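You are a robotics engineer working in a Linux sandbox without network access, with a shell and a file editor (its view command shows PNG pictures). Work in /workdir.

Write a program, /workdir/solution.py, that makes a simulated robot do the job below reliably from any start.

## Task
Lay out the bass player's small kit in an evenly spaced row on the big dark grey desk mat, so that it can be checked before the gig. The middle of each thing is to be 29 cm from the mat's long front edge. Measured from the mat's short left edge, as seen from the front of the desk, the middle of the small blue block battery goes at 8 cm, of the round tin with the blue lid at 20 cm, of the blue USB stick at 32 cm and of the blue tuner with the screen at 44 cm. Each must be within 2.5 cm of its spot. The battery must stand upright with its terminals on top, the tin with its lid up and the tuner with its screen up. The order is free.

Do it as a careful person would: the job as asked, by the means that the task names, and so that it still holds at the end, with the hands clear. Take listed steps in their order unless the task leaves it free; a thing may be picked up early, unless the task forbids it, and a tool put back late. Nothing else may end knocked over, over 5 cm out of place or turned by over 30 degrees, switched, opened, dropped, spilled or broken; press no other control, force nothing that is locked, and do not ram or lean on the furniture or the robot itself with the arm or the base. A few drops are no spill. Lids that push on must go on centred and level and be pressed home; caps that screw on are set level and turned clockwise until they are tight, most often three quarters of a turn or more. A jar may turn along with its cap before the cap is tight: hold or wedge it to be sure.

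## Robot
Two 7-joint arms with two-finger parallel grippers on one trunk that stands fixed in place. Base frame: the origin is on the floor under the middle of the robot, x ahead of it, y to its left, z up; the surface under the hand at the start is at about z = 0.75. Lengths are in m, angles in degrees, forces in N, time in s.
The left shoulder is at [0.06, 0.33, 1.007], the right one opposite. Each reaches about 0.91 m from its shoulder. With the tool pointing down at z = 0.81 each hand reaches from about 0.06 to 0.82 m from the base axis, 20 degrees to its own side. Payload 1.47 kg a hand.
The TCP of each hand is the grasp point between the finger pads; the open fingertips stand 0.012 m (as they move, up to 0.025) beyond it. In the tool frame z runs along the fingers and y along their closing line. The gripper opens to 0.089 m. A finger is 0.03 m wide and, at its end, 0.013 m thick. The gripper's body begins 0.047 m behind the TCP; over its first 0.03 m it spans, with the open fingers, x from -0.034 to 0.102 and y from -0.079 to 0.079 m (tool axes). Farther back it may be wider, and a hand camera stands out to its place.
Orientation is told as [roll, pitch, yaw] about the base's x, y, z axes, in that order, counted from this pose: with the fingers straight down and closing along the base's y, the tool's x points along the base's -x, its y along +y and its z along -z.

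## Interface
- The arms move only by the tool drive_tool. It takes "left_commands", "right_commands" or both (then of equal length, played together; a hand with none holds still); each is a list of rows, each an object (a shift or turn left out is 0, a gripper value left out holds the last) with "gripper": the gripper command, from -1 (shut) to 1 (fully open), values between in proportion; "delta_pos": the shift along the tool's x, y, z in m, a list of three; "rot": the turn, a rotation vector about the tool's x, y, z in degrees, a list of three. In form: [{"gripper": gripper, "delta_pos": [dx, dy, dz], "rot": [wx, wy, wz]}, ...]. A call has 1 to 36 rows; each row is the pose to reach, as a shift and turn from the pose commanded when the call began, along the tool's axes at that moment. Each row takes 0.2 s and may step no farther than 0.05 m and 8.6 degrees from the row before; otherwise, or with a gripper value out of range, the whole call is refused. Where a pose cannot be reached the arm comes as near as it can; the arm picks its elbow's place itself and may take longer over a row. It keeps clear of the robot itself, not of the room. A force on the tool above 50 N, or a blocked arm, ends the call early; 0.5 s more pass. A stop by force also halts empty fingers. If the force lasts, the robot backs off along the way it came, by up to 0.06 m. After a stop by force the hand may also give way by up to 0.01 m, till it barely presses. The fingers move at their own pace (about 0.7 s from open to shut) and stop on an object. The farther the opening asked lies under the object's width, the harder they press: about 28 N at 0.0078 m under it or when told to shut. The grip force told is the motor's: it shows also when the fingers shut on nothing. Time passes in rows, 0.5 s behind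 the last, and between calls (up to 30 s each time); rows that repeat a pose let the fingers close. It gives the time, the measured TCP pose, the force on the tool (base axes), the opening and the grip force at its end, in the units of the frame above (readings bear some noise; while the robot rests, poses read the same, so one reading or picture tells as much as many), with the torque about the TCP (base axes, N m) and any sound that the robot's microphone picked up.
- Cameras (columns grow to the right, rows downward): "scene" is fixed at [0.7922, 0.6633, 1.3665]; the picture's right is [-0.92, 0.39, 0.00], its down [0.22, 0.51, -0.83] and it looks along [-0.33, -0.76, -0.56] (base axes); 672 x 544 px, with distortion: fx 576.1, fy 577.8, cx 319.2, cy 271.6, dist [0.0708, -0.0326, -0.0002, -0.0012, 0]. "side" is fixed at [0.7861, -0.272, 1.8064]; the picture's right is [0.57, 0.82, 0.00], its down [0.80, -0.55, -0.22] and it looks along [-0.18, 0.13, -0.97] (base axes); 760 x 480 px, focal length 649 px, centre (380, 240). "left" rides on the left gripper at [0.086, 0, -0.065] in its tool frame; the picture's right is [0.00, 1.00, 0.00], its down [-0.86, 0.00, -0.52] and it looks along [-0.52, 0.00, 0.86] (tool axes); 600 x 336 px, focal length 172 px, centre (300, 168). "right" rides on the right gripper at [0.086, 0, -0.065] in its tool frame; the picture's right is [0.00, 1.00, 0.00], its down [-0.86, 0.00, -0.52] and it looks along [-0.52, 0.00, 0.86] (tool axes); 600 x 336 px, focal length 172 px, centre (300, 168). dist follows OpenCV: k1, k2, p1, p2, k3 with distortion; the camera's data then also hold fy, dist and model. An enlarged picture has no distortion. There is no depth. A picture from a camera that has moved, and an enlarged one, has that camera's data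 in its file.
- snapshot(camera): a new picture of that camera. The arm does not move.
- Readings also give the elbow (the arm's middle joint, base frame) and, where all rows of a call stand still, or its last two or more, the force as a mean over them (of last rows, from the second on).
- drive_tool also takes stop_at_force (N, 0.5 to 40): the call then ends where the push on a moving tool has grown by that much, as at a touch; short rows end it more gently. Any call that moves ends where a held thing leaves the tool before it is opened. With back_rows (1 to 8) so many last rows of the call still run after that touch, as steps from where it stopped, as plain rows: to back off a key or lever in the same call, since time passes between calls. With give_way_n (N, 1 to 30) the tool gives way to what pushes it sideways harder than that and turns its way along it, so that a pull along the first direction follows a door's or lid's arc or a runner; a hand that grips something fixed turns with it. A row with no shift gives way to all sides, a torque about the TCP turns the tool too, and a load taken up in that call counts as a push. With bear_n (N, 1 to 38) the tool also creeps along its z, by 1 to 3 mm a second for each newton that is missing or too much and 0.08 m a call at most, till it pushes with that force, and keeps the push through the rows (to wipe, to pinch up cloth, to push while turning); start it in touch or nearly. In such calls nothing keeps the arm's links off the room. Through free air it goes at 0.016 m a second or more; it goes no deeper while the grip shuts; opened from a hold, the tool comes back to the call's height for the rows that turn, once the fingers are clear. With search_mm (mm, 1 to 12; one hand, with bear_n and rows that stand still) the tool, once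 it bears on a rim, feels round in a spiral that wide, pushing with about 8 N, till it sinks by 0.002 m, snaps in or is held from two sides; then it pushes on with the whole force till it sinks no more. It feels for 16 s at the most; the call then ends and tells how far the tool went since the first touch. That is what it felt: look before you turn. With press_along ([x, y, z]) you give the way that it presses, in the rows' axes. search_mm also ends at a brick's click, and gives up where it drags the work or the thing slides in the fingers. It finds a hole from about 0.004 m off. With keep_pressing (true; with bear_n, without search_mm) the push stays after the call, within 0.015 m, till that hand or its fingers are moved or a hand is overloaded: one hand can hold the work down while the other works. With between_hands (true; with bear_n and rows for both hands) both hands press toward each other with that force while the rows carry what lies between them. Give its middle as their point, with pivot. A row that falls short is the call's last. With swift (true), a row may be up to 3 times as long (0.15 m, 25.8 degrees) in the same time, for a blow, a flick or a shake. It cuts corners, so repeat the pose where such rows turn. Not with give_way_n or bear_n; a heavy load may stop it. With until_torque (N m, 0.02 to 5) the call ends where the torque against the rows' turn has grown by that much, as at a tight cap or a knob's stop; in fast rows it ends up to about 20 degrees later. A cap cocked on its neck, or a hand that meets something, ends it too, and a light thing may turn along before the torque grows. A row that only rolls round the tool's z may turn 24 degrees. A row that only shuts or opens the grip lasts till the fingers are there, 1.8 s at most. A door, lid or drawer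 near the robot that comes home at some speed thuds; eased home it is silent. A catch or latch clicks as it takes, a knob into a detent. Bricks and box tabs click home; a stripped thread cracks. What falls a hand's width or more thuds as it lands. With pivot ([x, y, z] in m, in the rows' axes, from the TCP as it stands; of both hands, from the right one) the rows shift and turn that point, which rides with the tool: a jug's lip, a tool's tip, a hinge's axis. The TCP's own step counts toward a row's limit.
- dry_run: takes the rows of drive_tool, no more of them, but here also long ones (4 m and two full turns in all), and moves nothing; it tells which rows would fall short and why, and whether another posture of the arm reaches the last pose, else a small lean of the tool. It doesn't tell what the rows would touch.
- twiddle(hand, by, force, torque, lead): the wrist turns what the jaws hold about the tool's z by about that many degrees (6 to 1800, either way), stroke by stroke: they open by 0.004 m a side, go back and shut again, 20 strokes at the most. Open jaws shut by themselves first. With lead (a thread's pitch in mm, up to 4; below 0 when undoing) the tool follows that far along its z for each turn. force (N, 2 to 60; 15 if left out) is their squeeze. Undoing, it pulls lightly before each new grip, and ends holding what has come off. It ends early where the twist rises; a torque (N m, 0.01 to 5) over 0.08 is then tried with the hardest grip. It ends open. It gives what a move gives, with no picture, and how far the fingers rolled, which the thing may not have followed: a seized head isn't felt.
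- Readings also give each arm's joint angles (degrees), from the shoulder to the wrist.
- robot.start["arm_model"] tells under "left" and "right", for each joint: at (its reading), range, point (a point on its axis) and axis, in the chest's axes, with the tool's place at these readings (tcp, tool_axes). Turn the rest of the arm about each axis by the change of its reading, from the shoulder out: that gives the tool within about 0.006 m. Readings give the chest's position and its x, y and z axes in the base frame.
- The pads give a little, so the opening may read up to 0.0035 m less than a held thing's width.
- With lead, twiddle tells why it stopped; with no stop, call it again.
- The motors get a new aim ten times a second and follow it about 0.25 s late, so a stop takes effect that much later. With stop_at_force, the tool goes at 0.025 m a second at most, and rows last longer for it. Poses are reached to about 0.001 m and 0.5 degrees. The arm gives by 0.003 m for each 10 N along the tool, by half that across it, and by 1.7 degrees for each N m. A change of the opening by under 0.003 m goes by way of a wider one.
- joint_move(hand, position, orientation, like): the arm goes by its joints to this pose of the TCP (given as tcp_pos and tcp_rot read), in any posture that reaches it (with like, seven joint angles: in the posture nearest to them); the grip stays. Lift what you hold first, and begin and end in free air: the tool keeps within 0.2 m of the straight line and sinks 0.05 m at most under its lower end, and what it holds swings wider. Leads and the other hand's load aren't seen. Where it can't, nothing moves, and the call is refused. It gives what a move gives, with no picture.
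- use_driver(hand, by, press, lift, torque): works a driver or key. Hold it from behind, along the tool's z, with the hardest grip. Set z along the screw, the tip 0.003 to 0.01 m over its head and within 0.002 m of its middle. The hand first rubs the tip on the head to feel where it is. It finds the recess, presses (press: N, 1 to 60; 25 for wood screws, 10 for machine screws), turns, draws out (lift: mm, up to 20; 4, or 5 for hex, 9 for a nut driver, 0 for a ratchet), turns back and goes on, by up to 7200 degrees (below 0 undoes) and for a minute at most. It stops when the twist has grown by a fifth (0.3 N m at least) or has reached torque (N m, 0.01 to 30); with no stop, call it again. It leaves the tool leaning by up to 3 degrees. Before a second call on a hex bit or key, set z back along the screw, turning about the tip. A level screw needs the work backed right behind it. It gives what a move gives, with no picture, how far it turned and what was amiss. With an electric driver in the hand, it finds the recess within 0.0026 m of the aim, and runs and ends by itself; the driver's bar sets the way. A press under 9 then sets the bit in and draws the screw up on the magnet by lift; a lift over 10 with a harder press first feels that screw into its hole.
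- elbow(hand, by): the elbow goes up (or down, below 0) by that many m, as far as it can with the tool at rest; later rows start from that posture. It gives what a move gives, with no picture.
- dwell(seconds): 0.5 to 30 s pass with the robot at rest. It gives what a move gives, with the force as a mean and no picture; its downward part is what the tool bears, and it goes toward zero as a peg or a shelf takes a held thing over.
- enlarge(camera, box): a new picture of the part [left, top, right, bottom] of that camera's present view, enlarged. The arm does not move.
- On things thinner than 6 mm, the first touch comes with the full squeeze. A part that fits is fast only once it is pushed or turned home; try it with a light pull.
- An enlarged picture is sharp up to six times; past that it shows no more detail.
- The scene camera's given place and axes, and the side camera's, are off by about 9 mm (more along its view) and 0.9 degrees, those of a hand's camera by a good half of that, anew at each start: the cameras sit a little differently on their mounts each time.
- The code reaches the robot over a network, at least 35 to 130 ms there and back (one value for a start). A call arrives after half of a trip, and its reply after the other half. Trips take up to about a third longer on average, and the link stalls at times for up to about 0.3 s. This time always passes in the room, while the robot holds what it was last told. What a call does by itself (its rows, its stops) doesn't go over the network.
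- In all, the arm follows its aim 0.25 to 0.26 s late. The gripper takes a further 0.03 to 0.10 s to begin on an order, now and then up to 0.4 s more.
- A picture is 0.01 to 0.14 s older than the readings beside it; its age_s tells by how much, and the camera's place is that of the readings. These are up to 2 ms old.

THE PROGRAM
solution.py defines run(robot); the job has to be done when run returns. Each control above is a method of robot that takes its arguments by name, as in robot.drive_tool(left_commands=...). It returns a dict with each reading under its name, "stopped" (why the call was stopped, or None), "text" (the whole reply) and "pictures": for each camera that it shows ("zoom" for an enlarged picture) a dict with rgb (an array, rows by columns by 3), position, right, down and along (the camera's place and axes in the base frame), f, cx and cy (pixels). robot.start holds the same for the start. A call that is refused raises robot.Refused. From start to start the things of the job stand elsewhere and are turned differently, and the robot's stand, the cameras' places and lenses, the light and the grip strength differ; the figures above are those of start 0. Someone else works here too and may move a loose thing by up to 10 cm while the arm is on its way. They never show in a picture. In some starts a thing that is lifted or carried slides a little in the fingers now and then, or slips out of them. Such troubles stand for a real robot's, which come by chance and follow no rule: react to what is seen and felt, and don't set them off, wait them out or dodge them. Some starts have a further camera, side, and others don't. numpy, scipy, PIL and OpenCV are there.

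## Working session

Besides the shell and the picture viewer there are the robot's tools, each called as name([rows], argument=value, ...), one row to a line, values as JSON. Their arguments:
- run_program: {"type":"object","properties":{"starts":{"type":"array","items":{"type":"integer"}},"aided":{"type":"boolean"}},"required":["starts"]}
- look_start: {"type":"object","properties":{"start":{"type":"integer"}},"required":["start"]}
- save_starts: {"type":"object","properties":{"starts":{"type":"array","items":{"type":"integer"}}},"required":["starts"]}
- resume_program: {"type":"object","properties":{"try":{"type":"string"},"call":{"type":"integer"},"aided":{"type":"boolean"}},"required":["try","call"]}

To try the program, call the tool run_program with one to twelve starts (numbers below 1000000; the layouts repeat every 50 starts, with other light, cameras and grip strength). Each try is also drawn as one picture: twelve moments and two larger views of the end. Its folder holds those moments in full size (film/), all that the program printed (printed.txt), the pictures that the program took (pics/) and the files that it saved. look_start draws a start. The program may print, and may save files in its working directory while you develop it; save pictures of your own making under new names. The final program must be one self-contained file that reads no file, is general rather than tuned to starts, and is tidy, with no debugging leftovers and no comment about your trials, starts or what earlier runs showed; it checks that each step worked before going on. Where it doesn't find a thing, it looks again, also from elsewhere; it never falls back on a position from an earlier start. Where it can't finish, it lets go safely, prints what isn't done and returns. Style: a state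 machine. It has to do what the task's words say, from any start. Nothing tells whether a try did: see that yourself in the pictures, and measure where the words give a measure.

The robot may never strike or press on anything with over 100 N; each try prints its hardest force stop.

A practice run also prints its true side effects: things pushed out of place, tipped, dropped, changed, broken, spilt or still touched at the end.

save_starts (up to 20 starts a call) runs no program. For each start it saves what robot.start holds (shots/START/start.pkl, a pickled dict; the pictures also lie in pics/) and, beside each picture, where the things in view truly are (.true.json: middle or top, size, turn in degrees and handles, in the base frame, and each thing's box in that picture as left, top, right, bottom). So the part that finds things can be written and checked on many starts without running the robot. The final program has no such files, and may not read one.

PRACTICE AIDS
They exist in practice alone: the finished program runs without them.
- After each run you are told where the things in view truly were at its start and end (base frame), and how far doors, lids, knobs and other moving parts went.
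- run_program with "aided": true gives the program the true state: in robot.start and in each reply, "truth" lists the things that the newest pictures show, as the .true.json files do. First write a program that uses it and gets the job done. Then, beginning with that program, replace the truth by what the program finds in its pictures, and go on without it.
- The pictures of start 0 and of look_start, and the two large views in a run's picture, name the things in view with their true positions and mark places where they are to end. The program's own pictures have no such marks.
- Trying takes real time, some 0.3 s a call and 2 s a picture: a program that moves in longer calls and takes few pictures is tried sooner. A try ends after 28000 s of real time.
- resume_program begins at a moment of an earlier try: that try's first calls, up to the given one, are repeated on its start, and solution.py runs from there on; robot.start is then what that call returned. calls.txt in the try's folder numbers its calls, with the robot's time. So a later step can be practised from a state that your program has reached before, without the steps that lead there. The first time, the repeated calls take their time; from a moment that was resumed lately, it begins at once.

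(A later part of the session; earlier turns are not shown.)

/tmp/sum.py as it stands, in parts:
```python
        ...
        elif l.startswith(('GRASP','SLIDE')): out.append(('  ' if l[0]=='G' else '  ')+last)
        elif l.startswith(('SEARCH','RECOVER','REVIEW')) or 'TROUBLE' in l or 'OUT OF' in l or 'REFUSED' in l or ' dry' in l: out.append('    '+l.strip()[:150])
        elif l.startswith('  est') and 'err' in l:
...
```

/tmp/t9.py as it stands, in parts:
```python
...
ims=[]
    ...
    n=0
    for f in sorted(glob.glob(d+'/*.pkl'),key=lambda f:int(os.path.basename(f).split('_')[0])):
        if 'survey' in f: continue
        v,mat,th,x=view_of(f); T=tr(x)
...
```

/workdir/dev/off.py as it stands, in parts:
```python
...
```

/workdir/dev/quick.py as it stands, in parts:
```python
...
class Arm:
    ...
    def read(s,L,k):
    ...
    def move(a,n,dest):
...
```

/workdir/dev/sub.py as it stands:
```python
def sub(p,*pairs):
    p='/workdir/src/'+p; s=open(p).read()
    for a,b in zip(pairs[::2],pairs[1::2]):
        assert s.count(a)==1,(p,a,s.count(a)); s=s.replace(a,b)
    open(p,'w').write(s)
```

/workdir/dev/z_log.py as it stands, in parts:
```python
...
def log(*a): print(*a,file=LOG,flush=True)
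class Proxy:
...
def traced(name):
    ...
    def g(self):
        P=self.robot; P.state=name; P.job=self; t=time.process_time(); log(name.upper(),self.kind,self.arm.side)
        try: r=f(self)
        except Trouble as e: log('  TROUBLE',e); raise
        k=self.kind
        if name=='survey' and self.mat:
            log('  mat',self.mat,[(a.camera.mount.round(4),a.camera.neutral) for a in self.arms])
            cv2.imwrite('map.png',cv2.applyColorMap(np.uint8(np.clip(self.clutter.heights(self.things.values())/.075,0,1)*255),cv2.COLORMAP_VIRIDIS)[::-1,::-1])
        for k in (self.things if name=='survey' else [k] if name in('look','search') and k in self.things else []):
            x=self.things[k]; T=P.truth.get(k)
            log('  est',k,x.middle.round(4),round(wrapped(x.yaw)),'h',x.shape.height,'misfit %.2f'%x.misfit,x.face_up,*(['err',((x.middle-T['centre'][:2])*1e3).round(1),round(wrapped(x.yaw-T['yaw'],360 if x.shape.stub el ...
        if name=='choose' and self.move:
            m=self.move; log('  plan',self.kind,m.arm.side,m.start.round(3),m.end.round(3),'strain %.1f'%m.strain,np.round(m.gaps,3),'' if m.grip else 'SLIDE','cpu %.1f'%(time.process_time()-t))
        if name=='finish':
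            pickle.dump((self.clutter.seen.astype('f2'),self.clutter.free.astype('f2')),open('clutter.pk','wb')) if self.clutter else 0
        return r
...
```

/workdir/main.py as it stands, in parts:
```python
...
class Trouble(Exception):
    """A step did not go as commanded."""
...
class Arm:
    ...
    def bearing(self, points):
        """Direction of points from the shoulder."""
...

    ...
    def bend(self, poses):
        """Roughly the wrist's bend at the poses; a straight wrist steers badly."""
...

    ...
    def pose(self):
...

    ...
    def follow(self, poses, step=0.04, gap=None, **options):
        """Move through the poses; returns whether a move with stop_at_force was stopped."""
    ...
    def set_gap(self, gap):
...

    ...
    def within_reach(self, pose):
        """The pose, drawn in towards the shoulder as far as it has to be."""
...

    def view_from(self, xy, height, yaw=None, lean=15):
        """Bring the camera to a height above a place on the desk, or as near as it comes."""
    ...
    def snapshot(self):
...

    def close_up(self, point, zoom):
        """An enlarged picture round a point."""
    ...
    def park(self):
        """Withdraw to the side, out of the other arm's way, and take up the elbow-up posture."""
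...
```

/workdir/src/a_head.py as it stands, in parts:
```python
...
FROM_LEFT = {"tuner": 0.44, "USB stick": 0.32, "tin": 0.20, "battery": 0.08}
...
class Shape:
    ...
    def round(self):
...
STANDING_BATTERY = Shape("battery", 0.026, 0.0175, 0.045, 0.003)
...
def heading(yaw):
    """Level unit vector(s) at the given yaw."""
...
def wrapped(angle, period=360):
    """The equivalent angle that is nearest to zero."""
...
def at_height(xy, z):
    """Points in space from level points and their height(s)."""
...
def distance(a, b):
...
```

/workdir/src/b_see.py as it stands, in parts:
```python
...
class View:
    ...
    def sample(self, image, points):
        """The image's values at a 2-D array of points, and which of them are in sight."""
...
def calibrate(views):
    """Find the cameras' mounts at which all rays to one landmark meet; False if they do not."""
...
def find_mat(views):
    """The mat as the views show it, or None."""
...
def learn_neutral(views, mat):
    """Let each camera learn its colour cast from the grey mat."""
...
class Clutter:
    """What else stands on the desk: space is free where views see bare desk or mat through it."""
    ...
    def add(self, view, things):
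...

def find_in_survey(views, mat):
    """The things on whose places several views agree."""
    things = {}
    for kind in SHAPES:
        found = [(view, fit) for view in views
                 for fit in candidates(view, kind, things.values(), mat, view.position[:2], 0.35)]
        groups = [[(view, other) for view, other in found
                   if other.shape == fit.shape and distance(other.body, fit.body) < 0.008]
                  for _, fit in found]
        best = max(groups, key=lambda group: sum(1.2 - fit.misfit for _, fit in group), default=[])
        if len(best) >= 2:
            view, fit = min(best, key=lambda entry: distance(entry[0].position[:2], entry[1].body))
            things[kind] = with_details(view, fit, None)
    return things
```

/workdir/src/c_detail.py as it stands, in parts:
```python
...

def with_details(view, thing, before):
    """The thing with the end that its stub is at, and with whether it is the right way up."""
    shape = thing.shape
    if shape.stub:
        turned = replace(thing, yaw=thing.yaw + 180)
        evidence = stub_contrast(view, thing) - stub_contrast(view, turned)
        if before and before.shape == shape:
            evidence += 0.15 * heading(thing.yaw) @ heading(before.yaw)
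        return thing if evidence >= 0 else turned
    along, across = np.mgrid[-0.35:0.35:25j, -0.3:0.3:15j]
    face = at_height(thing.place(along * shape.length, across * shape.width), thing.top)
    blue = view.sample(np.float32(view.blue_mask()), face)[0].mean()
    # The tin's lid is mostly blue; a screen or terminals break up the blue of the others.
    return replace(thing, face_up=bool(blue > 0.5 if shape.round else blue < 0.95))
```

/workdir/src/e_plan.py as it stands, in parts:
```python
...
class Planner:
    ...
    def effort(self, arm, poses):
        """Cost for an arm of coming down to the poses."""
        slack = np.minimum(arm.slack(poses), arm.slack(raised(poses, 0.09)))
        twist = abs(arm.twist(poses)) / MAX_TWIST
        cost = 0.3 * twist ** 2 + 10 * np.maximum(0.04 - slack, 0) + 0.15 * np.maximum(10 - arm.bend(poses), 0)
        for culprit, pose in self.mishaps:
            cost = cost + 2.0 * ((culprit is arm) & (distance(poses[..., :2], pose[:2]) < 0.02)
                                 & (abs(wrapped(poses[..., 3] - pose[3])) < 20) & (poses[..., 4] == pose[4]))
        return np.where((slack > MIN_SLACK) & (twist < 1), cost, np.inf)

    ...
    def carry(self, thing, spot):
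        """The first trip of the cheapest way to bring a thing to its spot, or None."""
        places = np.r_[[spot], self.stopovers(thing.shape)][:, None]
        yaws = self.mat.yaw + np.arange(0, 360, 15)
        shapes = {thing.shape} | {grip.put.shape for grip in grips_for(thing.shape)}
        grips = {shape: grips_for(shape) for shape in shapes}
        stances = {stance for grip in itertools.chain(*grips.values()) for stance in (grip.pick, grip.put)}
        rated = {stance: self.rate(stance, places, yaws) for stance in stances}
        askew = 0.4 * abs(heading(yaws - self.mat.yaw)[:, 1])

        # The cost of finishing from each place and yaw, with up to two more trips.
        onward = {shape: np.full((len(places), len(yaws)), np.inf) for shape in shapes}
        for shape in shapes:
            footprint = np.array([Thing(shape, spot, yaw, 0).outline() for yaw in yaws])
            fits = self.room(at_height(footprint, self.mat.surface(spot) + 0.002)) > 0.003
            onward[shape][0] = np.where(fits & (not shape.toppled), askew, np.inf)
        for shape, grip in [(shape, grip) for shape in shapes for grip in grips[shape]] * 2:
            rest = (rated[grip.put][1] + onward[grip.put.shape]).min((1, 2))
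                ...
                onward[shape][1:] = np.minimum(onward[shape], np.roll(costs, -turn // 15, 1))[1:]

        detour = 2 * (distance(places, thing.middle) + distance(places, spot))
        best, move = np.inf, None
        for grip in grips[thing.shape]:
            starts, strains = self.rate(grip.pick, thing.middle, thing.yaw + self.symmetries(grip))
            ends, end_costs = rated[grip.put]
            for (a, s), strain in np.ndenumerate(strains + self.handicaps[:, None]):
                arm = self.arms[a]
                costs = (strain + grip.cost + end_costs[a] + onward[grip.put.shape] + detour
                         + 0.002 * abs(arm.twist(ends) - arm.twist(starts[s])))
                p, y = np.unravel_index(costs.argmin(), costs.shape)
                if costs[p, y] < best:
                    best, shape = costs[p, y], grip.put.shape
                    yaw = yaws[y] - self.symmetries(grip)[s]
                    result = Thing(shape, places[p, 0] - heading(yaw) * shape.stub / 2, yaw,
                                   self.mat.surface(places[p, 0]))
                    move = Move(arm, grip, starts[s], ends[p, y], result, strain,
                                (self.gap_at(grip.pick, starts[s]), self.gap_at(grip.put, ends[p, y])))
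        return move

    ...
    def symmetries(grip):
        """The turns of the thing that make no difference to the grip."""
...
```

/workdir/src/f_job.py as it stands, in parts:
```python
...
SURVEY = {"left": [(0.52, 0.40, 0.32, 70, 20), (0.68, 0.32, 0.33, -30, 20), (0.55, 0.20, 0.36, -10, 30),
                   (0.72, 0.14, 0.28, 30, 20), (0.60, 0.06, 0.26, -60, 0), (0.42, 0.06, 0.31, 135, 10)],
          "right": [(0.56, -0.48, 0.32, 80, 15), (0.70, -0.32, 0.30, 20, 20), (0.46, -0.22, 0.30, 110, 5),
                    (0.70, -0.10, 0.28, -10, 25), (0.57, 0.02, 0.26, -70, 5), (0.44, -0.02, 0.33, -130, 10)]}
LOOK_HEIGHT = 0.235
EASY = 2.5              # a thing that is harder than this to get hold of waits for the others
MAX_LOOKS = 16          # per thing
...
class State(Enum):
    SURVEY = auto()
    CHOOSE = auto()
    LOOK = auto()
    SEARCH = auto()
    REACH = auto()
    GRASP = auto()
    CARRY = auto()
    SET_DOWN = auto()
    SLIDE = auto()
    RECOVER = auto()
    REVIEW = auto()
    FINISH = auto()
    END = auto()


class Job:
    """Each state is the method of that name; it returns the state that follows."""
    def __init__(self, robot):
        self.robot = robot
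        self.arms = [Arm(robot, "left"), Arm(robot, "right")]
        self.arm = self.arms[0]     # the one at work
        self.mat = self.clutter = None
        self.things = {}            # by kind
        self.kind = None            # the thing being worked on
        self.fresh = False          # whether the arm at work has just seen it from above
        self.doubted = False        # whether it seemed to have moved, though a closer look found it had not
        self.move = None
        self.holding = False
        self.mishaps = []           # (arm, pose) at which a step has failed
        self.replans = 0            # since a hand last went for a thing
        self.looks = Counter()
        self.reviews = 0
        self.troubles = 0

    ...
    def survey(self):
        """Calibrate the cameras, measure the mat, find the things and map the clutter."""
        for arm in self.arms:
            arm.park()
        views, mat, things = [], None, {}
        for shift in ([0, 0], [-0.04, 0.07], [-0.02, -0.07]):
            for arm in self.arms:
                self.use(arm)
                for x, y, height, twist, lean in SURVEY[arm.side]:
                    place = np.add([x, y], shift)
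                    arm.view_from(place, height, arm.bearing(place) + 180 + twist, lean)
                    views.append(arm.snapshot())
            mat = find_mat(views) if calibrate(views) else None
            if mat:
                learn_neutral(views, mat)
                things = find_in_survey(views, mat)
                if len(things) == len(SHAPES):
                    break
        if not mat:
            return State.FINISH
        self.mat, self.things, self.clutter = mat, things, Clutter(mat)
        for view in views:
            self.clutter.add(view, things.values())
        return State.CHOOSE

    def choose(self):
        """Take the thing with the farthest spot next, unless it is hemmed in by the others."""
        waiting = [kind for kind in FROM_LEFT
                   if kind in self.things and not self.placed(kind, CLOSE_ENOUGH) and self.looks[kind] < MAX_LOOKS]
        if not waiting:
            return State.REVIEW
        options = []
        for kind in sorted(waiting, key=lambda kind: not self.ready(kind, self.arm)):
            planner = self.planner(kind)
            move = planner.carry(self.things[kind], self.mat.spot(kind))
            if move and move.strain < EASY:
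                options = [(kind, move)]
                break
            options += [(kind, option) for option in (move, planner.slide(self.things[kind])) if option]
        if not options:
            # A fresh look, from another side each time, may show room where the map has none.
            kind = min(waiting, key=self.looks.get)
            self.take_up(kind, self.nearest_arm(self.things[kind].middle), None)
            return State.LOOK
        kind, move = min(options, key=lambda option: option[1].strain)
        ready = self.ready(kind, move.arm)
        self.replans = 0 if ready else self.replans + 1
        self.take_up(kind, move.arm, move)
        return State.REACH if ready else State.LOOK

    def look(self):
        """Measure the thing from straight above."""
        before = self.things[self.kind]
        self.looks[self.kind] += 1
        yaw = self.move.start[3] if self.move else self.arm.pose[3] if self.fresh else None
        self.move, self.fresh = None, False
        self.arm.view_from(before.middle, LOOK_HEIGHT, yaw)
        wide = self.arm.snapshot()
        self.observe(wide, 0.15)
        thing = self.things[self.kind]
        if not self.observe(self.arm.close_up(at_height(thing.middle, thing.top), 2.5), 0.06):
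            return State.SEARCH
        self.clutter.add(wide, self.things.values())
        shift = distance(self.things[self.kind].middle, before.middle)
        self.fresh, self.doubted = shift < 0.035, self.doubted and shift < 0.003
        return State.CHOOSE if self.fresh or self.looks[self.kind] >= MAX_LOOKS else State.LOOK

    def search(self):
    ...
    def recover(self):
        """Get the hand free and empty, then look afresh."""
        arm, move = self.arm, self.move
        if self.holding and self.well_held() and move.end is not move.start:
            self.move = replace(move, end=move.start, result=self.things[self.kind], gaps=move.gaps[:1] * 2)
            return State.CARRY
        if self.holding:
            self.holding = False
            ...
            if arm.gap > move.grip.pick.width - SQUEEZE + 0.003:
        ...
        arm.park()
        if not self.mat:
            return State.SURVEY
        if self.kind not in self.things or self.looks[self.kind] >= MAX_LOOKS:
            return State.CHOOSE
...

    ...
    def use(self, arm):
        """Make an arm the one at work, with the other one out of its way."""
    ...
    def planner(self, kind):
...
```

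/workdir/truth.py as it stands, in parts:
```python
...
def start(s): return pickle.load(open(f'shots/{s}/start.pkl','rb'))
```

```bash
cd /workdir && cat > /tmp/e.py <<'EOF'
exec(open('/workdir/dev/sub.py').read())
sub('e_plan.py',
'''                arm = self.arms[a]
                costs = (strain + grip.cost + end_costs[a] + onward[grip.put.shape] + detour
                         + 0.002 * abs(arm.twist(ends) - arm.twist(starts[s])))
''','''                arm, turn = self.arms[a], self.symmetries(grip)[s]
                costs = (strain + grip.cost + end_costs[a] + np.roll(onward[grip.put.shape], turn // 15, 1)
                         + detour + 0.002 * abs(arm.twist(ends) - arm.twist(starts[s])))
''',
'''                    best, shape = costs[p, y], grip.put.shape
                    yaw = yaws[y] - self.symmetries(grip)[s]
''','''                    best, shape, yaw = costs[p, y], grip.put.shape, yaws[y] - turn
''',
'''        askew = 0.4 * abs(heading(yaws - self.mat.yaw)[:, 1])
''','''        askew = 0.4 * abs(heading(yaws - self.mat.yaw)[:, 1]) * (not thing.shape.round)
''',
'''        cost = 0.3 * twist ** 2 + 10 * np.maximum(0.04 - slack, 0) + 0.15 * np.maximum(10 - arm.bend(poses), 0)
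''','''        cost = (0.3 * twist ** 2 + 6 * np.maximum(twist - 0.85, 0) + 10 * np.maximum(0.04 - slack, 0)
                + 0.15 * np.maximum(10 - arm.bend(poses), 0))
''')
sub('c_detail.py',
'''def with_details(view, thing, before):''','''def terminal_marks(view, battery):
    """How much of a toppled battery's forward end is not blue; None if the view does not show it."""
    shape = battery.shape
    way = view.position - at_height(battery.place(shape.length / 2, 0), battery.top)
    if way[:2] @ heading(battery.yaw) < 0.25 * way[2]:
        return None
    across, up = np.mgrid[-0.3:0.3:15j, 0.25:0.85:15j]
    face = at_height(battery.place(shape.length / 2, across * shape.width), battery.base + up * shape.height)
    blueness, in_sight = view.sample(view.blueness, face)
    tint = blueness - view.camera.neutral
    return (tint < 0.5 * np.percentile(tint, 90)).mean() if in_sight.all() else None


def with_details(view, thing, before):''')
sub('b_see.py',
'''def find_in_survey(views, mat):
    """The things on whose places several views agree."""
    things = {}
    for kind in SHAPES:
''','''def find_in_survey(views, mat, known):
    """The known things, and those of the rest on whose places several views agree."""
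    things = dict(known)
    for kind in (kind for kind in SHAPES if kind not in known):
''')
sub('f_job.py',
'''LOOK_HEIGHT''' + ' = 0.235','''SURVEY_SHIFTS = [(0, 0), (-0.04, 0.07), (-0.02, -0.07), (0.03, 0.03)]      # of each round's viewpoints
LOOK_HEIGHT = 0.235''',
'''    SEARCH = auto()
''','''    INSPECT = auto()
    SEARCH = auto()
''',
'''        self.reviews = 0
''','''        self.surveys = 0
        self.reviews = 0
''',
'''        for arm in self.arms:
            arm.park()
        views, mat, things = [], None, {}
        for shift in ([0, 0], [-0.04, 0.07], [-0.02, -0.07]):
            for arm in self.arms:
                self.use(arm)
                for x, y, height, twist, lean in SURVEY[arm.side]:
                    place = np.add([x, y], shift)
                    arm.view_from(place, height, arm.bearing(place) + 180 + twist, lean)
                    views.append(arm.snapshot())
            mat = find_mat(views) if calibrate(views) else None
            if mat:
                learn_neutral(views, mat)
                things = find_in_survey(views, mat)
                if len(things) == len(SHAPES):
                    break
        if not mat:
            return State.FINISH
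        self.mat, self.things, self.clutter = mat, things, Clutter(mat)
        for view in views:
            self.clutter.add(view, things.values())
        return State.CHOOSE
''','''        shift = SURVEY_SHIFTS[self.surveys]
        self.surveys += 1
        self.fresh = False
        for arm in self.arms:
            arm.park()
        views = []
        for arm in self.arms:
            self.use(arm)
            for x, y, height, twist, lean in SURVEY[arm.side]:
                place = np.add([x, y], shift)
                arm.view_from(place, height, arm.bearing(place) + 180 + twist, lean)
                views.append(arm.snapshot())
        if not self.mat and calibrate(views):
            self.mat = find_mat(views)
        if self.mat:
            learn_neutral(views, self.mat)
            self.things = find_in_survey(views, self.mat, self.things)
            self.clutter = Clutter(self.mat)
            for view in views:
                self.clutter.add(view, self.things.values())
        return State.CHOOSE
''',
'''        waiting = [kind for kind in FROM_LEFT
''','''        if len(self.things) < len(SHAPES) and self.surveys < len(SURVEY_SHIFTS):
            return State.SURVEY
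        waiting = [kind for kind in FROM_LEFT
''',
'''            return State.REVIEW
        options''','''            return State.REVIEW if self.things else State.FINISH
        options''',
'''        shift = distance(self.things[self.kind].middle, before.middle)
        self.fresh, self.doubted = shift < 0.035, self.doubted and shift < 0.003
        return State.CHOOSE if self.fresh or self.looks[self.kind] >= MAX_LOOKS else State.LOOK
''','''        shift = distance(self.things[self.kind].body, before.body)
        self.fresh, self.doubted = shift < 0.035, self.doubted and shift < 0.003
        if not self.fresh and self.looks[self.kind] < MAX_LOOKS:
            return State.LOOK
        return State.INSPECT if self.things[self.kind].shape.toppled else State.CHOOSE

    def inspect(self):
        """Look at both ends of the toppled battery, to see which one has the terminals."""
        arm, battery = self.arm, self.things[self.kind]
        sideways = arm.bearing(battery.body) + 180
        sideways += wrapped(battery.yaw + 90 - sideways, 180)
        ways, marks = [battery, replace(battery, yaw=battery.yaw + 180)], []
        for way in ways:
            arm.view_from(way.place(0.16, 0), 0.2, sideways)
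            share = terminal_marks(arm.close_up(at_height(way.body, way.top), 5), way)
            marks.append(0.1 if share is None else share)
        self.things[self.kind] = ways[np.argmax(marks)]
        return State.CHOOSE
''',
'''        if not self.mat:
            return State.SURVEY
        if self.kind not in''','''        if self.kind not in''')
EOF
python /tmp/e.py
cat > dev/topple.py <<'EOF'

# dev: drop the battery, tilted, somewhere on its first trip
_carry=Job.carry
_plain=plain_grips
FORCE=[None]
def plain_grips(shape):
    return [g for g in _plain(shape) if FORCE[0] is None or shape!=STANDING_BATTERY or g.pick.turn==FORCE[0]]
_choose=Job.choose
def choose(self):
    if not hasattr(self,'rng'):
        self.rng=np.random.default_rng(int(abs(self.robot.start['left_tcp_pos'][0])*1e4)); FORCE[0]=self.rng.choice([0,90,90])
    return _choose(self)
Job.choose=choose
def carry(self):
    if self.kind=='battery' and not hasattr(self,'dropped'):
        self.dropped=True; FORCE[0]=None; rng=self.rng
        route=self.planner(self.kind).route(self.move,self.arm.pose,self.move.end)
        n=int(rng.uniform(.05,1)*len(route))+1
        self.arm.follow(route[:1],.015); self.arm.follow(route[1:n+1],.03)
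        p=self.arm.pose.copy(); p[3]+=rng.uniform(-30,30); p[4]=p[4]+rng.choice([35,-35]); p[2]+=.01
        self.arm.follow([self.arm.within_reach(p)]); self.arm.set_gap(.06)
        log('  TROUBLE dropped on purpose')
        raise Trouble('dropped on purpose')
    return _carry(self)
Job.carry=carry
_tm=terminal_marks
def terminal_marks(v,b):
    r=_tm(v,b); log('  marks',r,round(b.yaw)); return r
EOF
sed -i "s/name in('look','search')/name in('look','search','inspect')/" dev/z_log.py
sed -i "s/or ' dry' in l/or ' dry' in l or 'marks' in l/" /tmp/sum.py
./build.sh dev/topple.py
```

```text
1374 main.py
```

run_program(starts=[9,11,12,14], aided=true)

```text
start 9: the program ran to its end; ended at 463 s after 251 calls; force stops 0; side effects: none; picture: runs/014_start9/film.png
truly, at the start (base frame, m): block battery middle [0.68, 0.2, 0.774], turned -90.0 degrees; desk mat top [0.66, -0.25, 0.755], turned -90.0 degrees; pick tin middle [0.65, 0.32, 0.76], turned -90.0 degrees; usb stick middle [0.698, 0.127, 0.754], turned -90.0 degrees; chromatic tuner middle [0.541, 0.321, 0.758], turned -90.0 degrees; a tuning key middle [0.469, 0.151, 0.773], turned to -0.0 degrees (shut 0.0, open 540.0); e tuning key middle [0.458, 0.099, 0.773], turned to -0.0 degrees (shut 0.0, open 540.0); d tuning key middle [0.556, 0.162, 0.773], turned to 0.0 degrees (shut 0.0, open 540.0); g tuning key middle [0.569, 0.107, 0.773], turned to 0.0 degrees (shut 0.0, open 540.0); tuner power button middle [0.527, 0.287, 0.77], slid to -0.0 (shut 0.0, open 0.002); e string middle [0.486, -0.392, 0.81], slid to -0.0 (shut 0.0, open 0.002); a string middle [0.501, -0.391, 0.81], slid to -0.0 (shut 0.0, open 0.002); d string middle [0.515, -0.39, 0.81], slid to 0.0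 (shut 0.0, open 0.002); g string middle [0.529, -0.389, 0.81], slid to 0.0 (shut 0.0, open 0.002); pick tin lid middle [0.65, 0.32, 0.769], turned -90.0 degrees; ribbed desk mat middle [0.622, -0.372, 0.752], turned -91.0 degrees
truly, at the end (base frame, m): block battery middle [0.672, -0.049, 0.779], turned 134.0 degrees; desk mat top [0.66, -0.25, 0.755], turned -90.0 degrees; pick tin middle [0.671, -0.17, 0.765], turned -121.0 degrees; usb stick middle [0.67, -0.289, 0.759], turned -1.0 degrees; chromatic tuner middle [0.668, -0.41, 0.763], turned 179.0 degrees; bass guitar middle [0.508, -0.349, 0.783], turned -91.0 degrees; neck pickup knob middle [0.608, -0.722, 0.805], turned to 300.0 degrees (shut 0.0, open 300.0); guitar pick middle [0.417, -0.746, 0.798], turned -160.0 degrees; guitar pick middle [0.615, -0.762, 0.798], turned 90.0 degrees; bridge pickup knob middle [0.628, -0.798, 0.805], turned to 300.0 degrees (shut 0.0, open 300.0); tone knob middle [0.603, -0.825, 0.805], turned to 300.0 degrees (shut 0.0, open 300.0); a string middle [0.501, -0.391, 0.81], slid to -0.0 (shut 0.0, open 0.002); d string middle [0.515, -0.39, 0.81], slid to 0.0 (shut 0.0, open 0.002); e string middle [0.486, -0.392, 0.81], slid to -0.0 (shut 0.0, open 0.002); g string middle [0.529, -0.389, 0.81], slid to 0.0 (shut 0.0, open 0.002); primary mouse button middle [0.717, -0.711, 0.777], slid to -0.0 (shut 0.0, open 0.001)
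truly, parts that move: a tuning key turns from 0 (shut) to 540 (open) degrees: -0 at the start, -0 to -0 on the way, -0 at the end; e tuning key turns from 0 (shut) to 540 (open) degrees: -0 at the start, -0 to -0 on the way, -0 at the end; d tuning key turns from 0 (shut) to 540 (open) degrees: 0 at the start, 0 to 0 on the way, 0 at the end; g tuning key turns from 0 (shut) to 540 (open) degrees: 0 at the start, 0 to 0 on the way, 0 at the end; tuner power button slides from 0 (shut) to 2 (open) mm: -0 at the start, -0 to -0 on the way, -0 at the end; e string slides from 0 (shut) to 2 (open) mm: -0 at the start, -0 to -0 on the way, -0 at the end; a string slides from 0 (shut) to 2 (open) mm: -0 at the start, -0 to -0 on the way, -0 at the end; d string slides from 0 (shut) to 2 (open) mm: 0 at the start, 0 to 0 on the way, 0 at the end
CARRY: dropped on purpose
REACH: the left arm cannot make the move planned for the battery
REACH: the left arm cannot make the move planned for the battery
The tuner is 43.8 cm from the mat's left edge and 28.7 cm from its front edge.
The USB stick is 31.8 cm from the mat's left edge and 28.6 cm from its front edge.
The tin is 19.8 cm from the mat's left edge and 28.5 cm from its front edge.
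The battery is 7.8 cm from the mat's left edge and 28.4 cm from its front edge.

start 11: the program ran to its end; ended at 366 s after 194 calls; force stops 0; side effects: none; picture: runs/014_start11/film.png
truly, at the start (base frame, m): block battery middle [0.623, 0.19, 0.774], turned 177.0 degrees; desk mat top [0.61, -0.3, 0.755], turned -90.0 degrees; pick tin middle [0.6, 0.27, 0.76], turned -90.0 degrees; usb stick middle [0.63, 0.05, 0.754], turned -90.0 degrees; chromatic tuner middle [0.477, 0.27, 0.758], turned -90.0 degrees; g string middle [0.479, -0.439, 0.81], slid to 0.0 (shut 0.0, open 0.002); d string middle [0.465, -0.44, 0.81], slid to 0.0 (shut 0.0, open 0.002); a string middle [0.451, -0.441, 0.81], slid to -0.0 (shut 0.0, open 0.002); e string middle [0.436, -0.442, 0.81], slid to -0.0 (shut 0.0, open 0.002); ribbed desk mat middle [0.572, -0.421, 0.752], turned -91.0 degrees; space bar middle [0.719, -0.304, 0.782], slid to -0.0 (shut 0.0, open 0.004); second alt key middle [0.719, -0.375, 0.782], slid to -0.0 (shut 0.0, open 0.004); a tuning key middle [0.419, 0.101, 0.773], turned to -0.0 degrees (shut 0.0, open 540.0); d tuning key middle [0.506, 0.112, 0.773], turned to 0.0 degrees (shut 0.0, open 540.0); n key middle [0.738, -0.321, 0.782], slid to -0.0 (shut 0.0, open 0.004); alt key middle [0.719, -0.232, 0.782], slid to -0.0 (shut 0.0, open 0.004)
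truly, at the end (base frame, m): block battery middle [0.621, -0.099, 0.779], turned 104.0 degrees; desk mat top [0.61, -0.3, 0.755], turned -90.0 degrees; pick tin middle [0.618, -0.22, 0.765], turned -91.0 degrees; usb stick middle [0.617, -0.34, 0.759], turned 179.0 degrees; chromatic tuner middle [0.616, -0.458, 0.763], turned 179.0 degrees; bass guitar middle [0.459, -0.399, 0.783], turned -91.0 degrees; neck pickup knob middle [0.558, -0.772, 0.805], turned to 300.0 degrees (shut 0.0, open 300.0); g string middle [0.479, -0.439, 0.81], slid to 0.0 (shut 0.0, open 0.002); d string middle [0.465, -0.44, 0.81], slid to 0.0 (shut 0.0, open 0.002); a string middle [0.451, -0.441, 0.81], slid to -0.0 (shut 0.0, open 0.002); pick middle [0.601, 0.636, 0.751], turned 112.0 degrees; e string middle [0.436, -0.442, 0.81], slid to -0.0 (shut 0.0, open 0.002); guitar pick middle [0.565, -0.812, 0.798], turned 90.0 degrees; pick middle [0.635, 0.659, 0.751], turned 9.0 degrees; tuner power button middle [0.582, -0.443, 0.775], slid to -0.0 (shut 0.0, open 0.002); keypad full stop key middle [0.719, -0.573, 0.782], slid to -0.0 (shut 0.0, open 0.004)
truly, parts that move: g string slides from 0 (shut) to 2 (open) mm: 0 at the start, 0 to 0 on the way, 0 at the end; d string slides from 0 (shut) to 2 (open) mm: 0 at the start, 0 to 0 on the way, 0 at the end; a string slides from 0 (shut) to 2 (open) mm: -0 at the start, -0 to -0 on the way, -0 at the end; e string slides from 0 (shut) to 2 (open) mm: -0 at the start, -0 to -0 on the way, -0 at the end; space bar slides from 0 (shut) to 4 (open) mm: -0 at the start, -0 to -0 on the way, -0 at the end; second alt key slides from 0 (shut) to 4 (open) mm: -0 at the start, -0 to -0 on the way, -0 at the end; a tuning key turns from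 0 (shut) to 540 (open) degrees: -0 at the start, -0 to -0 on the way, -0 at the end; d tuning key turns from 0 (shut) to 540 (open) degrees: 0 at the start, 0 to 0 on the way, 0 at the end
CARRY: dropped on purpose
The tuner is 43.6 cm from the mat's left edge and 28.6 cm from its front edge.
The USB stick is 31.8 cm from the mat's left edge and 28.5 cm from its front edge.
The tin is 19.8 cm from the mat's left edge and 28.3 cm from its front edge.
The battery is 7.6 cm from the mat's left edge and 28.4 cm from its front edge.

start 12: the program ran to its end; ended at 388 s after 210 calls; force stops 0; side effects: none; picture: runs/014_start12/film.png
truly, at the start (base frame, m): block battery middle [0.688, 0.23, 0.774], turned 6.0 degrees; desk mat top [0.66, -0.25, 0.755], turned -90.0 degrees; pick tin middle [0.65, 0.32, 0.76], turned -90.0 degrees; usb stick middle [0.68, 0.1, 0.754], turned -90.0 degrees; chromatic tuner middle [0.56, 0.31, 0.758], turned -90.0 degrees; e string middle [0.486, -0.392, 0.81], slid to -0.0 (shut 0.0, open 0.002); a string middle [0.501, -0.391, 0.81], slid to -0.0 (shut 0.0, open 0.002); a tuning key middle [0.469, 0.151, 0.773], turned to -0.0 degrees (shut 0.0, open 540.0); d string middle [0.515, -0.39, 0.81], slid to 0.0 (shut 0.0, open 0.002); g string middle [0.529, -0.389, 0.81], slid to 0.0 (shut 0.0, open 0.002); e tuning key middle [0.458, 0.099, 0.773], turned to -0.0 degrees (shut 0.0, open 540.0); d tuning key middle [0.556, 0.162, 0.773], turned to 0.0 degrees (shut 0.0, open 540.0); tuner power button middle [0.546, 0.276, 0.77], slid to -0.0 (shut 0.0, open 0.002); g tuning key middle [0.569, 0.107, 0.773], turned to 0.0 degrees (shut 0.0, open 540.0); ribbed desk mat middle [0.622, -0.372, 0.752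], turned -91.0 degrees; pick tin lid middle [0.65, 0.32, 0.769], turned -90.0 degrees
truly, at the end (base frame, m): block battery middle [0.671, -0.049, 0.779], turned 134.0 degrees; desk mat top [0.66, -0.25, 0.755], turned -90.0 degrees; pick tin middle [0.67, -0.169, 0.765], turned -122.0 degrees; usb stick middle [0.671, -0.289, 0.759], turned 178.0 degrees; chromatic tuner middle [0.668, -0.408, 0.763], turned 179.0 degrees; bass guitar middle [0.508, -0.349, 0.783], turned -91.0 degrees; neck pickup knob middle [0.608, -0.722, 0.805], turned to 300.0 degrees (shut 0.0, open 300.0); guitar pick middle [0.417, -0.746, 0.798], turned -160.0 degrees; guitar pick middle [0.615, -0.762, 0.798], turned 90.0 degrees; a string middle [0.501, -0.391, 0.81], slid to -0.0 (shut 0.0, open 0.002); d string middle [0.515, -0.39, 0.81], slid to 0.0 (shut 0.0, open 0.002); e string middle [0.486, -0.392, 0.81], slid to -0.0 (shut 0.0, open 0.002); pick middle [0.651, 0.685, 0.751], turned 112.0 degrees; g string middle [0.529, -0.389, 0.81], slid to 0.0 (shut 0.0, open 0.002); primary mouse button middle [0.717, -0.711, 0.777], slid to -0.0 (shut 0.0, open 0.001); pick middle [0.685, 0.708, 0.751], turned 9.0 degrees
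truly, parts that move: e string slides from 0 (shut) to 2 (open) mm: -0 at the start, -0 to -0 on the way, -0 at the end; a string slides from 0 (shut) to 2 (open) mm: -0 at the start, -0 to -0 on the way, -0 at the end; a tuning key turns from 0 (shut) to 540 (open) degrees: -0 at the start, -0 to -0 on the way, -0 at the end; d string slides from 0 (shut) to 2 (open) mm: 0 at the start, 0 to 0 on the way, 0 at the end; g string slides from 0 (shut) to 2 (open) mm: 0 at the start, 0 to 0 on the way, 0 at the end; e tuning key turns from 0 (shut) to 540 (open) degrees: -0 at the start, -0 to -0 on the way, -0 at the end; d tuning key turns from 0 (shut) to 540 (open) degrees: 0 at the start, 0 to 0 on the way, 0 at the end; tuner power button slides from 0 (shut) to 2 (open) mm: -0 at the start, -0 to -0 on the way, -0 at the end
CARRY: dropped on purpose
The tuner is 43.6 cm from the mat's left edge and 28.6 cm from its front edge.
The USB stick is 31.7 cm from the mat's left edge and 28.8 cm from its front edge.
The tin is 19.7 cm from the mat's left edge and 28.4 cm from its front edge.
The battery is 7.7 cm from the mat's left edge and 28.3 cm from its front edge.

start 14: the program ran to its end; ended at 477 s after 264 calls; force stops 0; side effects: none; picture: runs/014_start14/film.png
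truly, at the start (base frame, m): block battery middle [0.693, 0.231, 0.774], turned -166.0 degrees; desk mat top [0.66, -0.25, 0.755], turned -90.0 degrees; pick tin middle [0.65, 0.32, 0.76], turned -90.0 degrees; usb stick middle [0.698, 0.135, 0.754], turned -90.0 degrees; chromatic tuner middle [0.546, 0.336, 0.758], turned -90.0 degrees; a tuning key middle [0.469, 0.151, 0.773], turned to -0.0 degrees (shut 0.0, open 540.0); d tuning key middle [0.556, 0.162, 0.773], turned to 0.0 degrees (shut 0.0, open 540.0); e tuning key middle [0.458, 0.099, 0.773], turned to -0.0 degrees (shut 0.0, open 540.0); tuner power button middle [0.532, 0.302, 0.77], slid to -0.0 (shut 0.0, open 0.002); e string middle [0.486, -0.392, 0.81], slid to -0.0 (shut 0.0, open 0.002); g tuning key middle [0.569, 0.107, 0.773], turned to 0.0 degrees (shut 0.0, open 540.0); a string middle [0.501, -0.391, 0.81], slid to -0.0 (shut 0.0, open 0.002); d string middle [0.515, -0.39, 0.81], slid to 0.0 (shut 0.0, open 0.002); g string middle [0.529, -0.389, 0.81], slid to 0.0 (shut 0.0, open 0.002); pick tin lid middle [0.65, 0.32, 0.769], turned -90.0 degrees; ribbed desk mat middle [0.622, -0.372, 0.752], turned -91.0 degrees
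truly, at the end (base frame, m): block battery middle [0.671, -0.049, 0.779], turned -166.0 degrees; desk mat top [0.66, -0.25, 0.755], turned -90.0 degrees; pick tin middle [0.669, -0.17, 0.765], turned -121.0 degrees; usb stick middle [0.67, -0.289, 0.759], turned -1.0 degrees; chromatic tuner middle [0.666, -0.41, 0.763], turned 179.0 degrees; bass guitar middle [0.508, -0.349, 0.783], turned -91.0 degrees; neck pickup knob middle [0.608, -0.722, 0.805], turned to 300.0 degrees (shut 0.0, open 300.0); guitar pick middle [0.417, -0.746, 0.798], turned -160.0 degrees; guitar pick middle [0.615, -0.762, 0.798], turned 90.0 degrees; bridge pickup knob middle [0.628, -0.798, 0.805], turned to 300.0 degrees (shut 0.0, open 300.0); tone knob middle [0.603, -0.825, 0.805], turned to 300.0 degrees (shut 0.0, open 300.0); d string middle [0.515, -0.39, 0.81], slid to 0.0 (shut 0.0, open 0.002); a string middle [0.501, -0.391, 0.81], slid to -0.0 (shut 0.0, open 0.002); g string middle [0.529, -0.389, 0.81], slid to 0.0 (shut 0.0, open 0.002); e string middle [0.486, -0.392, 0.81], slid to -0.0 (shut 0.0, open 0.002); primary mouse button middle [0.717, -0.711, 0.777], slid to -0.0 (shut 0.0, open 0.001)
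truly, parts that move: a tuning key turns from 0 (shut) to 540 (open) degrees: -0 at the start, -0 to -0 on the way, -0 at the end; d tuning key turns from 0 (shut) to 540 (open) degrees: 0 at the start, 0 to 0 on the way, 0 at the end; e tuning key turns from 0 (shut) to 540 (open) degrees: -0 at the start, -0 to -0 on the way, -0 at the end; tuner power button slides from 0 (shut) to 2 (open) mm: -0 at the start, -0 to -0 on the way, -0 at the end; e string slides from 0 (shut) to 2 (open) mm: -0 at the start, -0 to -0 on the way, -0 at the end; g tuning key turns from 0 (shut) to 540 (open) degrees: 0 at the start, 0 to 0 on the way, 0 at the end; a string slides from 0 (shut) to 2 (open) mm: -0 at the start, -0 to -0 on the way, -0 at the end; d string slides from 0 (shut) to 2 (open) mm: 0 at the start, 0 to 0 on the way, 0 at the end
CARRY: the tuner has slipped
CARRY: the tuner has slipped
CARRY: dropped on purpose
The tuner is 43.8 cm from the mat's left edge and 28.5 cm from its front edge.
The USB stick is 31.7 cm from the mat's left edge and 28.6 cm from its front edge.
The tin is 19.8 cm from the mat's left edge and 28.4 cm from its front edge.
The battery is 7.5 cm from the mat's left edge and 28.2 cm from its front edge.
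```

```bash
cd /workdir; python /tmp/sum.py runs/014_start*; sed -i "s/if 'survey' in f: continue/if 'survey' in f or not re.search(os.environ.get('ONLY','.'),f): continue/; s/^ims=\[\]/import re; ims=[]/; s/n>15/n>10/" /tmp/t9.py; ONLY='inspect|look' python /tmp/t9.py runs/014*
```

```text
== runs/014_start11
  mat Mat(corner=array([ 0.33911071, -0.01636422]), yaw=np.float64(-1.22000
      est battery [0.6232 0.19  ] -4 h 0.045 misfit 0.30 False err [0.2 0. ] -1 tilt 0
  USB stick r (0.630,0.050) y270 l0 -> (0.617,-0.339) y178 l0 s0.5 
  tin l (0.600,0.271) y135 l20 -> (0.618,-0.218) y133 l20 s0.0 
  battery l (0.622,0.190) y176 l10 -> (0.619,-0.099) y178 l10 s0.0 
    TROUBLE dropped on purpose
    RECOVER battery left
      est battery [0.6019 0.0336] -31 h 0.026 misfit 0.18 True err [-0.1 -0.4] -89 tilt 90
    marks 0.7511111111111111 329
    marks 0.0 509
      est battery [0.6019 0.0336] -31 h 0.026 misfit 0.18 True err [-0.1 -0.4] -89 tilt 90
  battery l (0.602,0.034) y149 l0 -> (0.584,-0.064) y118 l0 s0.0 
      est battery [ 0.5839 -0.0646] -60 h 0.026 misfit 0.18 True err [-0.1  0.4] -13 tilt 90
    marks 0.6088888888888889 300
    marks 0.12444444444444444 480
      est battery [ 0.5839 -0.0646] -60 h 0.026 misfit 0.18 True err [-0.1  0.4] -13 tilt 90
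      est battery [ 0.5823 -0.062 ] 119 h 0.026 misfit 0.20 True err [-1.7  3. ] 166 tilt 90
    marks 0.17333333333333334 119
    marks 0.47555555555555556 299
      est battery [ 0.5837 -0.0646] -61 h 0.026 misfit 0.20 True err [-0.3  0.4] -14 tilt 90
  battery r (0.590,-0.076) y299 l50 -> (0.616,-0.083) y283 l-40 s0.1 
  tuner l (0.391,0.251) y195 l0 -> (0.408,0.282) y195 l0 s3.3 SLIDE
  tuner r (0.409,0.280) y274 l10 -> (0.614,-0.459) y178 l10 s0.6 
    REVIEW USB stick right
  looks 17 reach 8 grasp 6 median err 0.4 min j6 16
== runs/014_start12
  mat Mat(corner=array([0.3904088 , 0.03393282]), yaw=np.float64(-1.2301606
      est battery [0.6886 0.2292] 5 h 0.045 misfit 0.34 False err [ 0.6 -0.8] -1 tilt 0
  USB stick l (0.681,0.099) y90 l0 -> (0.632,-0.016) y73 l0 s0.3 
      est USB stick [ 0.6334 -0.0166] -105 h 0.009 misfit 0.76 True err [ 0.4 -1.6] 2 tilt 0
  USB stick r (0.633,-0.017) y255 l0 -> (0.668,-0.289) y178 l0 s0.0 
  tin l (0.649,0.320) y180 l20 -> (0.669,-0.168) y148 l20 s0.0 
  tuner l (0.561,0.310) y269 l0 -> (0.608,-0.040) y193 l0 s0.1 
  tuner r (0.609,-0.041) y193 l0 -> (0.667,-0.409) y178 l0 s0.0 
  battery l (0.688,0.229) y185 l10 -> (0.670,-0.049) y178 l10 s0.0 
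    TROUBLE dropped on purpose
    RECOVER battery left
      est battery [0.6317 0.1351] 3 h 0.026 misfit 0.18 True err [0.7 0.1] -1 tilt 90
    marks 0.8222222222222222 3
    marks 0.0 183
      est battery [0.6317 0.1351] 3 h 0.026 misfit 0.18 True err [0.7 0.1] -1 tilt 90
  battery l (0.632,0.135) y183 l0 -> (0.632,-0.016) y118 l0 s0.2 
      est battery [ 0.6304 -0.0132] 119 h 0.026 misfit 0.15 True err [-1.6  2.8] 167 tilt 90
    marks 0.02666666666666667 119
    marks 0.5866666666666667 299
      est battery [ 0.6318 -0.0158] -61 h 0.026 misfit 0.15 True err [-0.2  0.2] -13 tilt 90
      est battery [ 0.6302 -0.0132] 120 h 0.026 misfit 0.20 True err [-1.8  2.8] 168 tilt 90
    marks 0.04 120
    marks 0.47555555555555556 300
      est battery [ 0.6317 -0.0158] -60 h 0.026 misfit 0.20 True err [-0.3  0.2] -12 tilt 90
  battery r (0.638,-0.027) y299 l44 -> (0.659,-0.036) y313 l-46 s0.3 
    REVIEW battery right
  looks 16 reach 9 grasp 8 median err 0.7 min j6 11
== runs/014_start14
  mat Mat(corner=array([0.38936093, 0.03354566]), yaw=np.float64(-1.1193069
      est battery [0.6934 0.2309] 42 h 0.045 misfit 0.63 True err [ 0.4 -0.1] 28 tilt 0
  tuner l (0.545,0.336) y270 l0 -> (0.608,-0.040) y208 l0 s0.5 
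  tuner r (0.609,-0.042) y209 l0 -> (0.667,-0.409) y178 l0 s0.0 
    TROUBLE the tuner has slipped
    RECOVER tuner right
  tuner r (0.610,-0.043) y210 l0 -> (0.667,-0.409) y178 l0 s0.0 
    TROUBLE the tuner has slipped
    RECOVER tuner right
  tuner r (0.612,-0.045) y210 l0 -> (0.667,-0.409) y178 l0 s0.0 
  tin l (0.648,0.320) y180 l20 -> (0.668,-0.169) y148 l20 s0.0 
      est tin [ 0.6692 -0.17  ] 0 h 0.023 misfit 0.27 True err [  19.2 -490. ] -90 tilt 0
  battery l (0.692,0.233) y104 l10 -> (0.671,-0.047) y88 l10 s0.9 
    TROUBLE dropped on purpose
    RECOVER battery left
      est battery [0.6188 0.0182] -83 h 0.0175 misfit 0.45 True err [-0.2  0.2] 90 tilt 90
    marks 0.3244444444444444 277
    marks 1.0 457
      est battery [0.6184 0.0212] 97 h 0.0175 misfit 0.45 True err [-0.6  3.2] -90 tilt 90
      est battery [0.6197 0.0178] -83 h 0.0175 misfit 0.18 True err [ 0.7 -0.2] 90 tilt 90
    marks 0.29333333333333333 277
    marks 1.0 457
      est battery [0.6193 0.0208] 97 h 0.0175 misfit 0.18 True err [0.3 2.8] -90 tilt 90
  battery r (0.620,0.019) y277 l10 -> (0.656,-0.066) y268 l10 s0.1 
      est battery [ 0.6567 -0.0674] -92 h 0.0175 misfit 0.53 True err [ 0.7 -0.4] 90 tilt 90
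    marks 0.2311111111111111 268
    marks 0.0 448
      est battery [ 0.6567 -0.0674] -92 h 0.0175 misfit 0.53 True err [ 0.7 -0.4] 90 tilt 90
  battery r (0.657,-0.070) y267 l10 -> (0.678,-0.041) y208 l10 s0.1 
      est battery [ 0.6804 -0.0407] -152 h 0.0175 misfit 0.13 True err [ 0.4 -0.7] 89 tilt 90
    marks 0.17777777777777778 208
    marks None 388
      est battery [ 0.6804 -0.0407] -152 h 0.0175 misfit 0.13 True err [ 0.4 -0.7] 89 tilt 90
      est battery [ 0.6825 -0.0387] 28 h 0.0175 misfit 0.12 True err [2.5 1.3] -91 tilt 90
    marks 0.0 28
    marks 0.21333333333333335 208
      est battery [ 0.6799 -0.0401] -152 h 0.0175 misfit 0.12 True err [-0.1 -0.1] 89 tilt 90
  battery l (0.668,-0.047) y208 l50 -> (0.666,-0.029) y283 l-40 s0.1 
      est battery [ 0.6698 -0.0474] -152 h 0.045 misfit 0.58 True err [-1.2  1.6] 14 tilt 0
  USB stick l (0.697,0.141) y180 l0 -> (0.678,0.136) y180 l0 s3.2 SLIDE
  USB stick l (0.680,0.130) y90 l0 -> (0.608,-0.016) y148 l0 s0.5 
  USB stick r (0.607,-0.016) y149 l0 -> (0.668,-0.289) y178 l0 s0.1 
    REVIEW USB stick right
  looks 20 reach 12 grasp 11 median err 0.7 min j6 11
== runs/014_start9
  mat Mat(corner=array([0.3901777, 0.0334987]), yaw=np.float64(-1.127567310
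  tuner l (0.541,0.319) y269 l10 -> (0.631,-0.065) y208 l10 s0.3 
  tuner r (0.634,-0.065) y208 l0 -> (0.668,-0.409) y178 l0 s0.0 
  tin l (0.649,0.319) y179 l20 -> (0.669,-0.169) y148 l20 s0.0 
      est tin [ 0.671  -0.1705] 1 h 0.023 misfit 0.26 True err [  21.  -490.5] -89 tilt 0
  battery l (0.680,0.198) y269 l10 -> (0.671,-0.049) y178 l10 s0.6 
    TROUBLE dropped on purpose
    RECOVER battery left
      est battery [0.663  0.1631] 35 h 0.0175 misfit 0.43 True err [ 0.  -0.9] -91 tilt 90
      est battery [0.6624 0.163 ] 36 h 0.0175 misfit 0.11 True err [-0.6 -1. ] -90 tilt 90
    marks 0.7822222222222223 36
    marks 0.0 216
      est battery [0.6624 0.163 ] 36 h 0.0175 misfit 0.11 True err [-0.6 -1. ] -90 tilt 90
  battery l (0.661,0.162) y165 l0 -> (0.644,0.192) y165 l0 s3.1 SLIDE
      est battery [0.6455 0.193 ] 36 h 0.0175 misfit 0.18 True err [-0.5 -1. ] -90 tilt 90
    marks 0.7466666666666667 36
    marks 0.0 216
      est battery [0.6455 0.193 ] 36 h 0.0175 misfit 0.18 True err [-0.5 -1. ] -90 tilt 90
  battery l (0.645,0.193) y215 l0 -> (0.632,-0.040) y253 l0 s0.1 
      est battery [ 0.6323 -0.0402] 73 h 0.0175 misfit 0.53 True err [ 0.3 -0.2] -91 tilt 90
    marks 0.40444444444444444 73
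    marks 0.0 253
      est battery [ 0.6323 -0.0402] 73 h 0.0175 misfit 0.53 True err [ 0.3 -0.2] -91 tilt 90
    dry left hand would fall short: row 6 (row 6: the arm is stretched; short by 0.007 m and 14.0 degrees; another posture of the arm reaches the last pos
    TROUBLE the left arm cannot make the move planned for the battery
    RECOVER battery left
      est battery [ 0.6324 -0.0404] 73 h 0.0175 misfit 0.52 True err [ 0.4 -0.4] -91 tilt 90
    marks 0.49777777777777776 73
    marks 0.0 253
      est battery [ 0.6324 -0.0404] 73 h 0.0175 misfit 0.52 True err [ 0.4 -0.4] -91 tilt 90
      est battery [ 0.632  -0.0405] 73 h 0.0175 misfit 0.56 True err [ 0.  -0.5] -91 tilt 90
    marks 0.4222222222222222 73
    marks 0.0 253
      est battery [ 0.632  -0.0405] 73 h 0.0175 misfit 0.56 True err [ 0.  -0.5] -91 tilt 90
    dry left hand would fall short: row 6, 7 (row 6: the arm is stretched; short by 0.015 m and 32.0 degrees; another posture of the arm reaches the last 
    TROUBLE the left arm cannot make the move planned for the battery
    RECOVER battery left
      est battery [ 0.6323 -0.0405] 73 h 0.0175 misfit 0.51 True err [ 0.3 -0.5] -91 tilt 90
    marks 0.4088888888888889 73
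    marks 0.0 253
      est battery [ 0.6323 -0.0405] 73 h 0.0175 misfit 0.51 True err [ 0.3 -0.5] -91 tilt 90
  battery l (0.636,-0.029) y253 l-38 -> (0.655,-0.065) y223 l52 s0.3 
  USB stick l (0.691,0.133) y180 l0 -> (0.671,0.133) y180 l0 s3.1 SLIDE
  USB stick l (0.672,0.126) y89 l0 -> (0.608,-0.016) y148 l0 s0.2 
  USB stick r (0.609,-0.017) y150 l0 -> (0.669,-0.289) y178 l0 s0.1 
    REVIEW USB stick right
  looks 20 reach 13 grasp 8 median err 0.7 min j6 12
{'name': 'block battery', 'centre': [0.621, -0.099, 0.779], 'size': [0.026, 0.018, 0.048], 'yaw': 104.0, 'tilt': 0, 'foot_top_z': [0.755, 0.803]}
{'name': 'block battery', 'centre': [0.671, -0.049, 0.779], 'size': [0.026, 0.018, 0.048], 'yaw': 134.0, 'tilt': 0, 'foot_top_z': [0.755, 0.803]}
{'name': 'block battery', 'centre': [0.68, -0.04, 0.764], 'size': [0.026, 0.018, 0.048], 'yaw': 119.0, 'tilt': 90, 'foot_top_z': [0.755, 0.772]}
{'name': 'block battery', 'centre': [0.632, -0.04, 0.764], 'size': [0.026, 0.018, 0.048], 'yaw': 164.0, 'tilt': 90, 'foot_top_z': [0.755, 0.772]}
```

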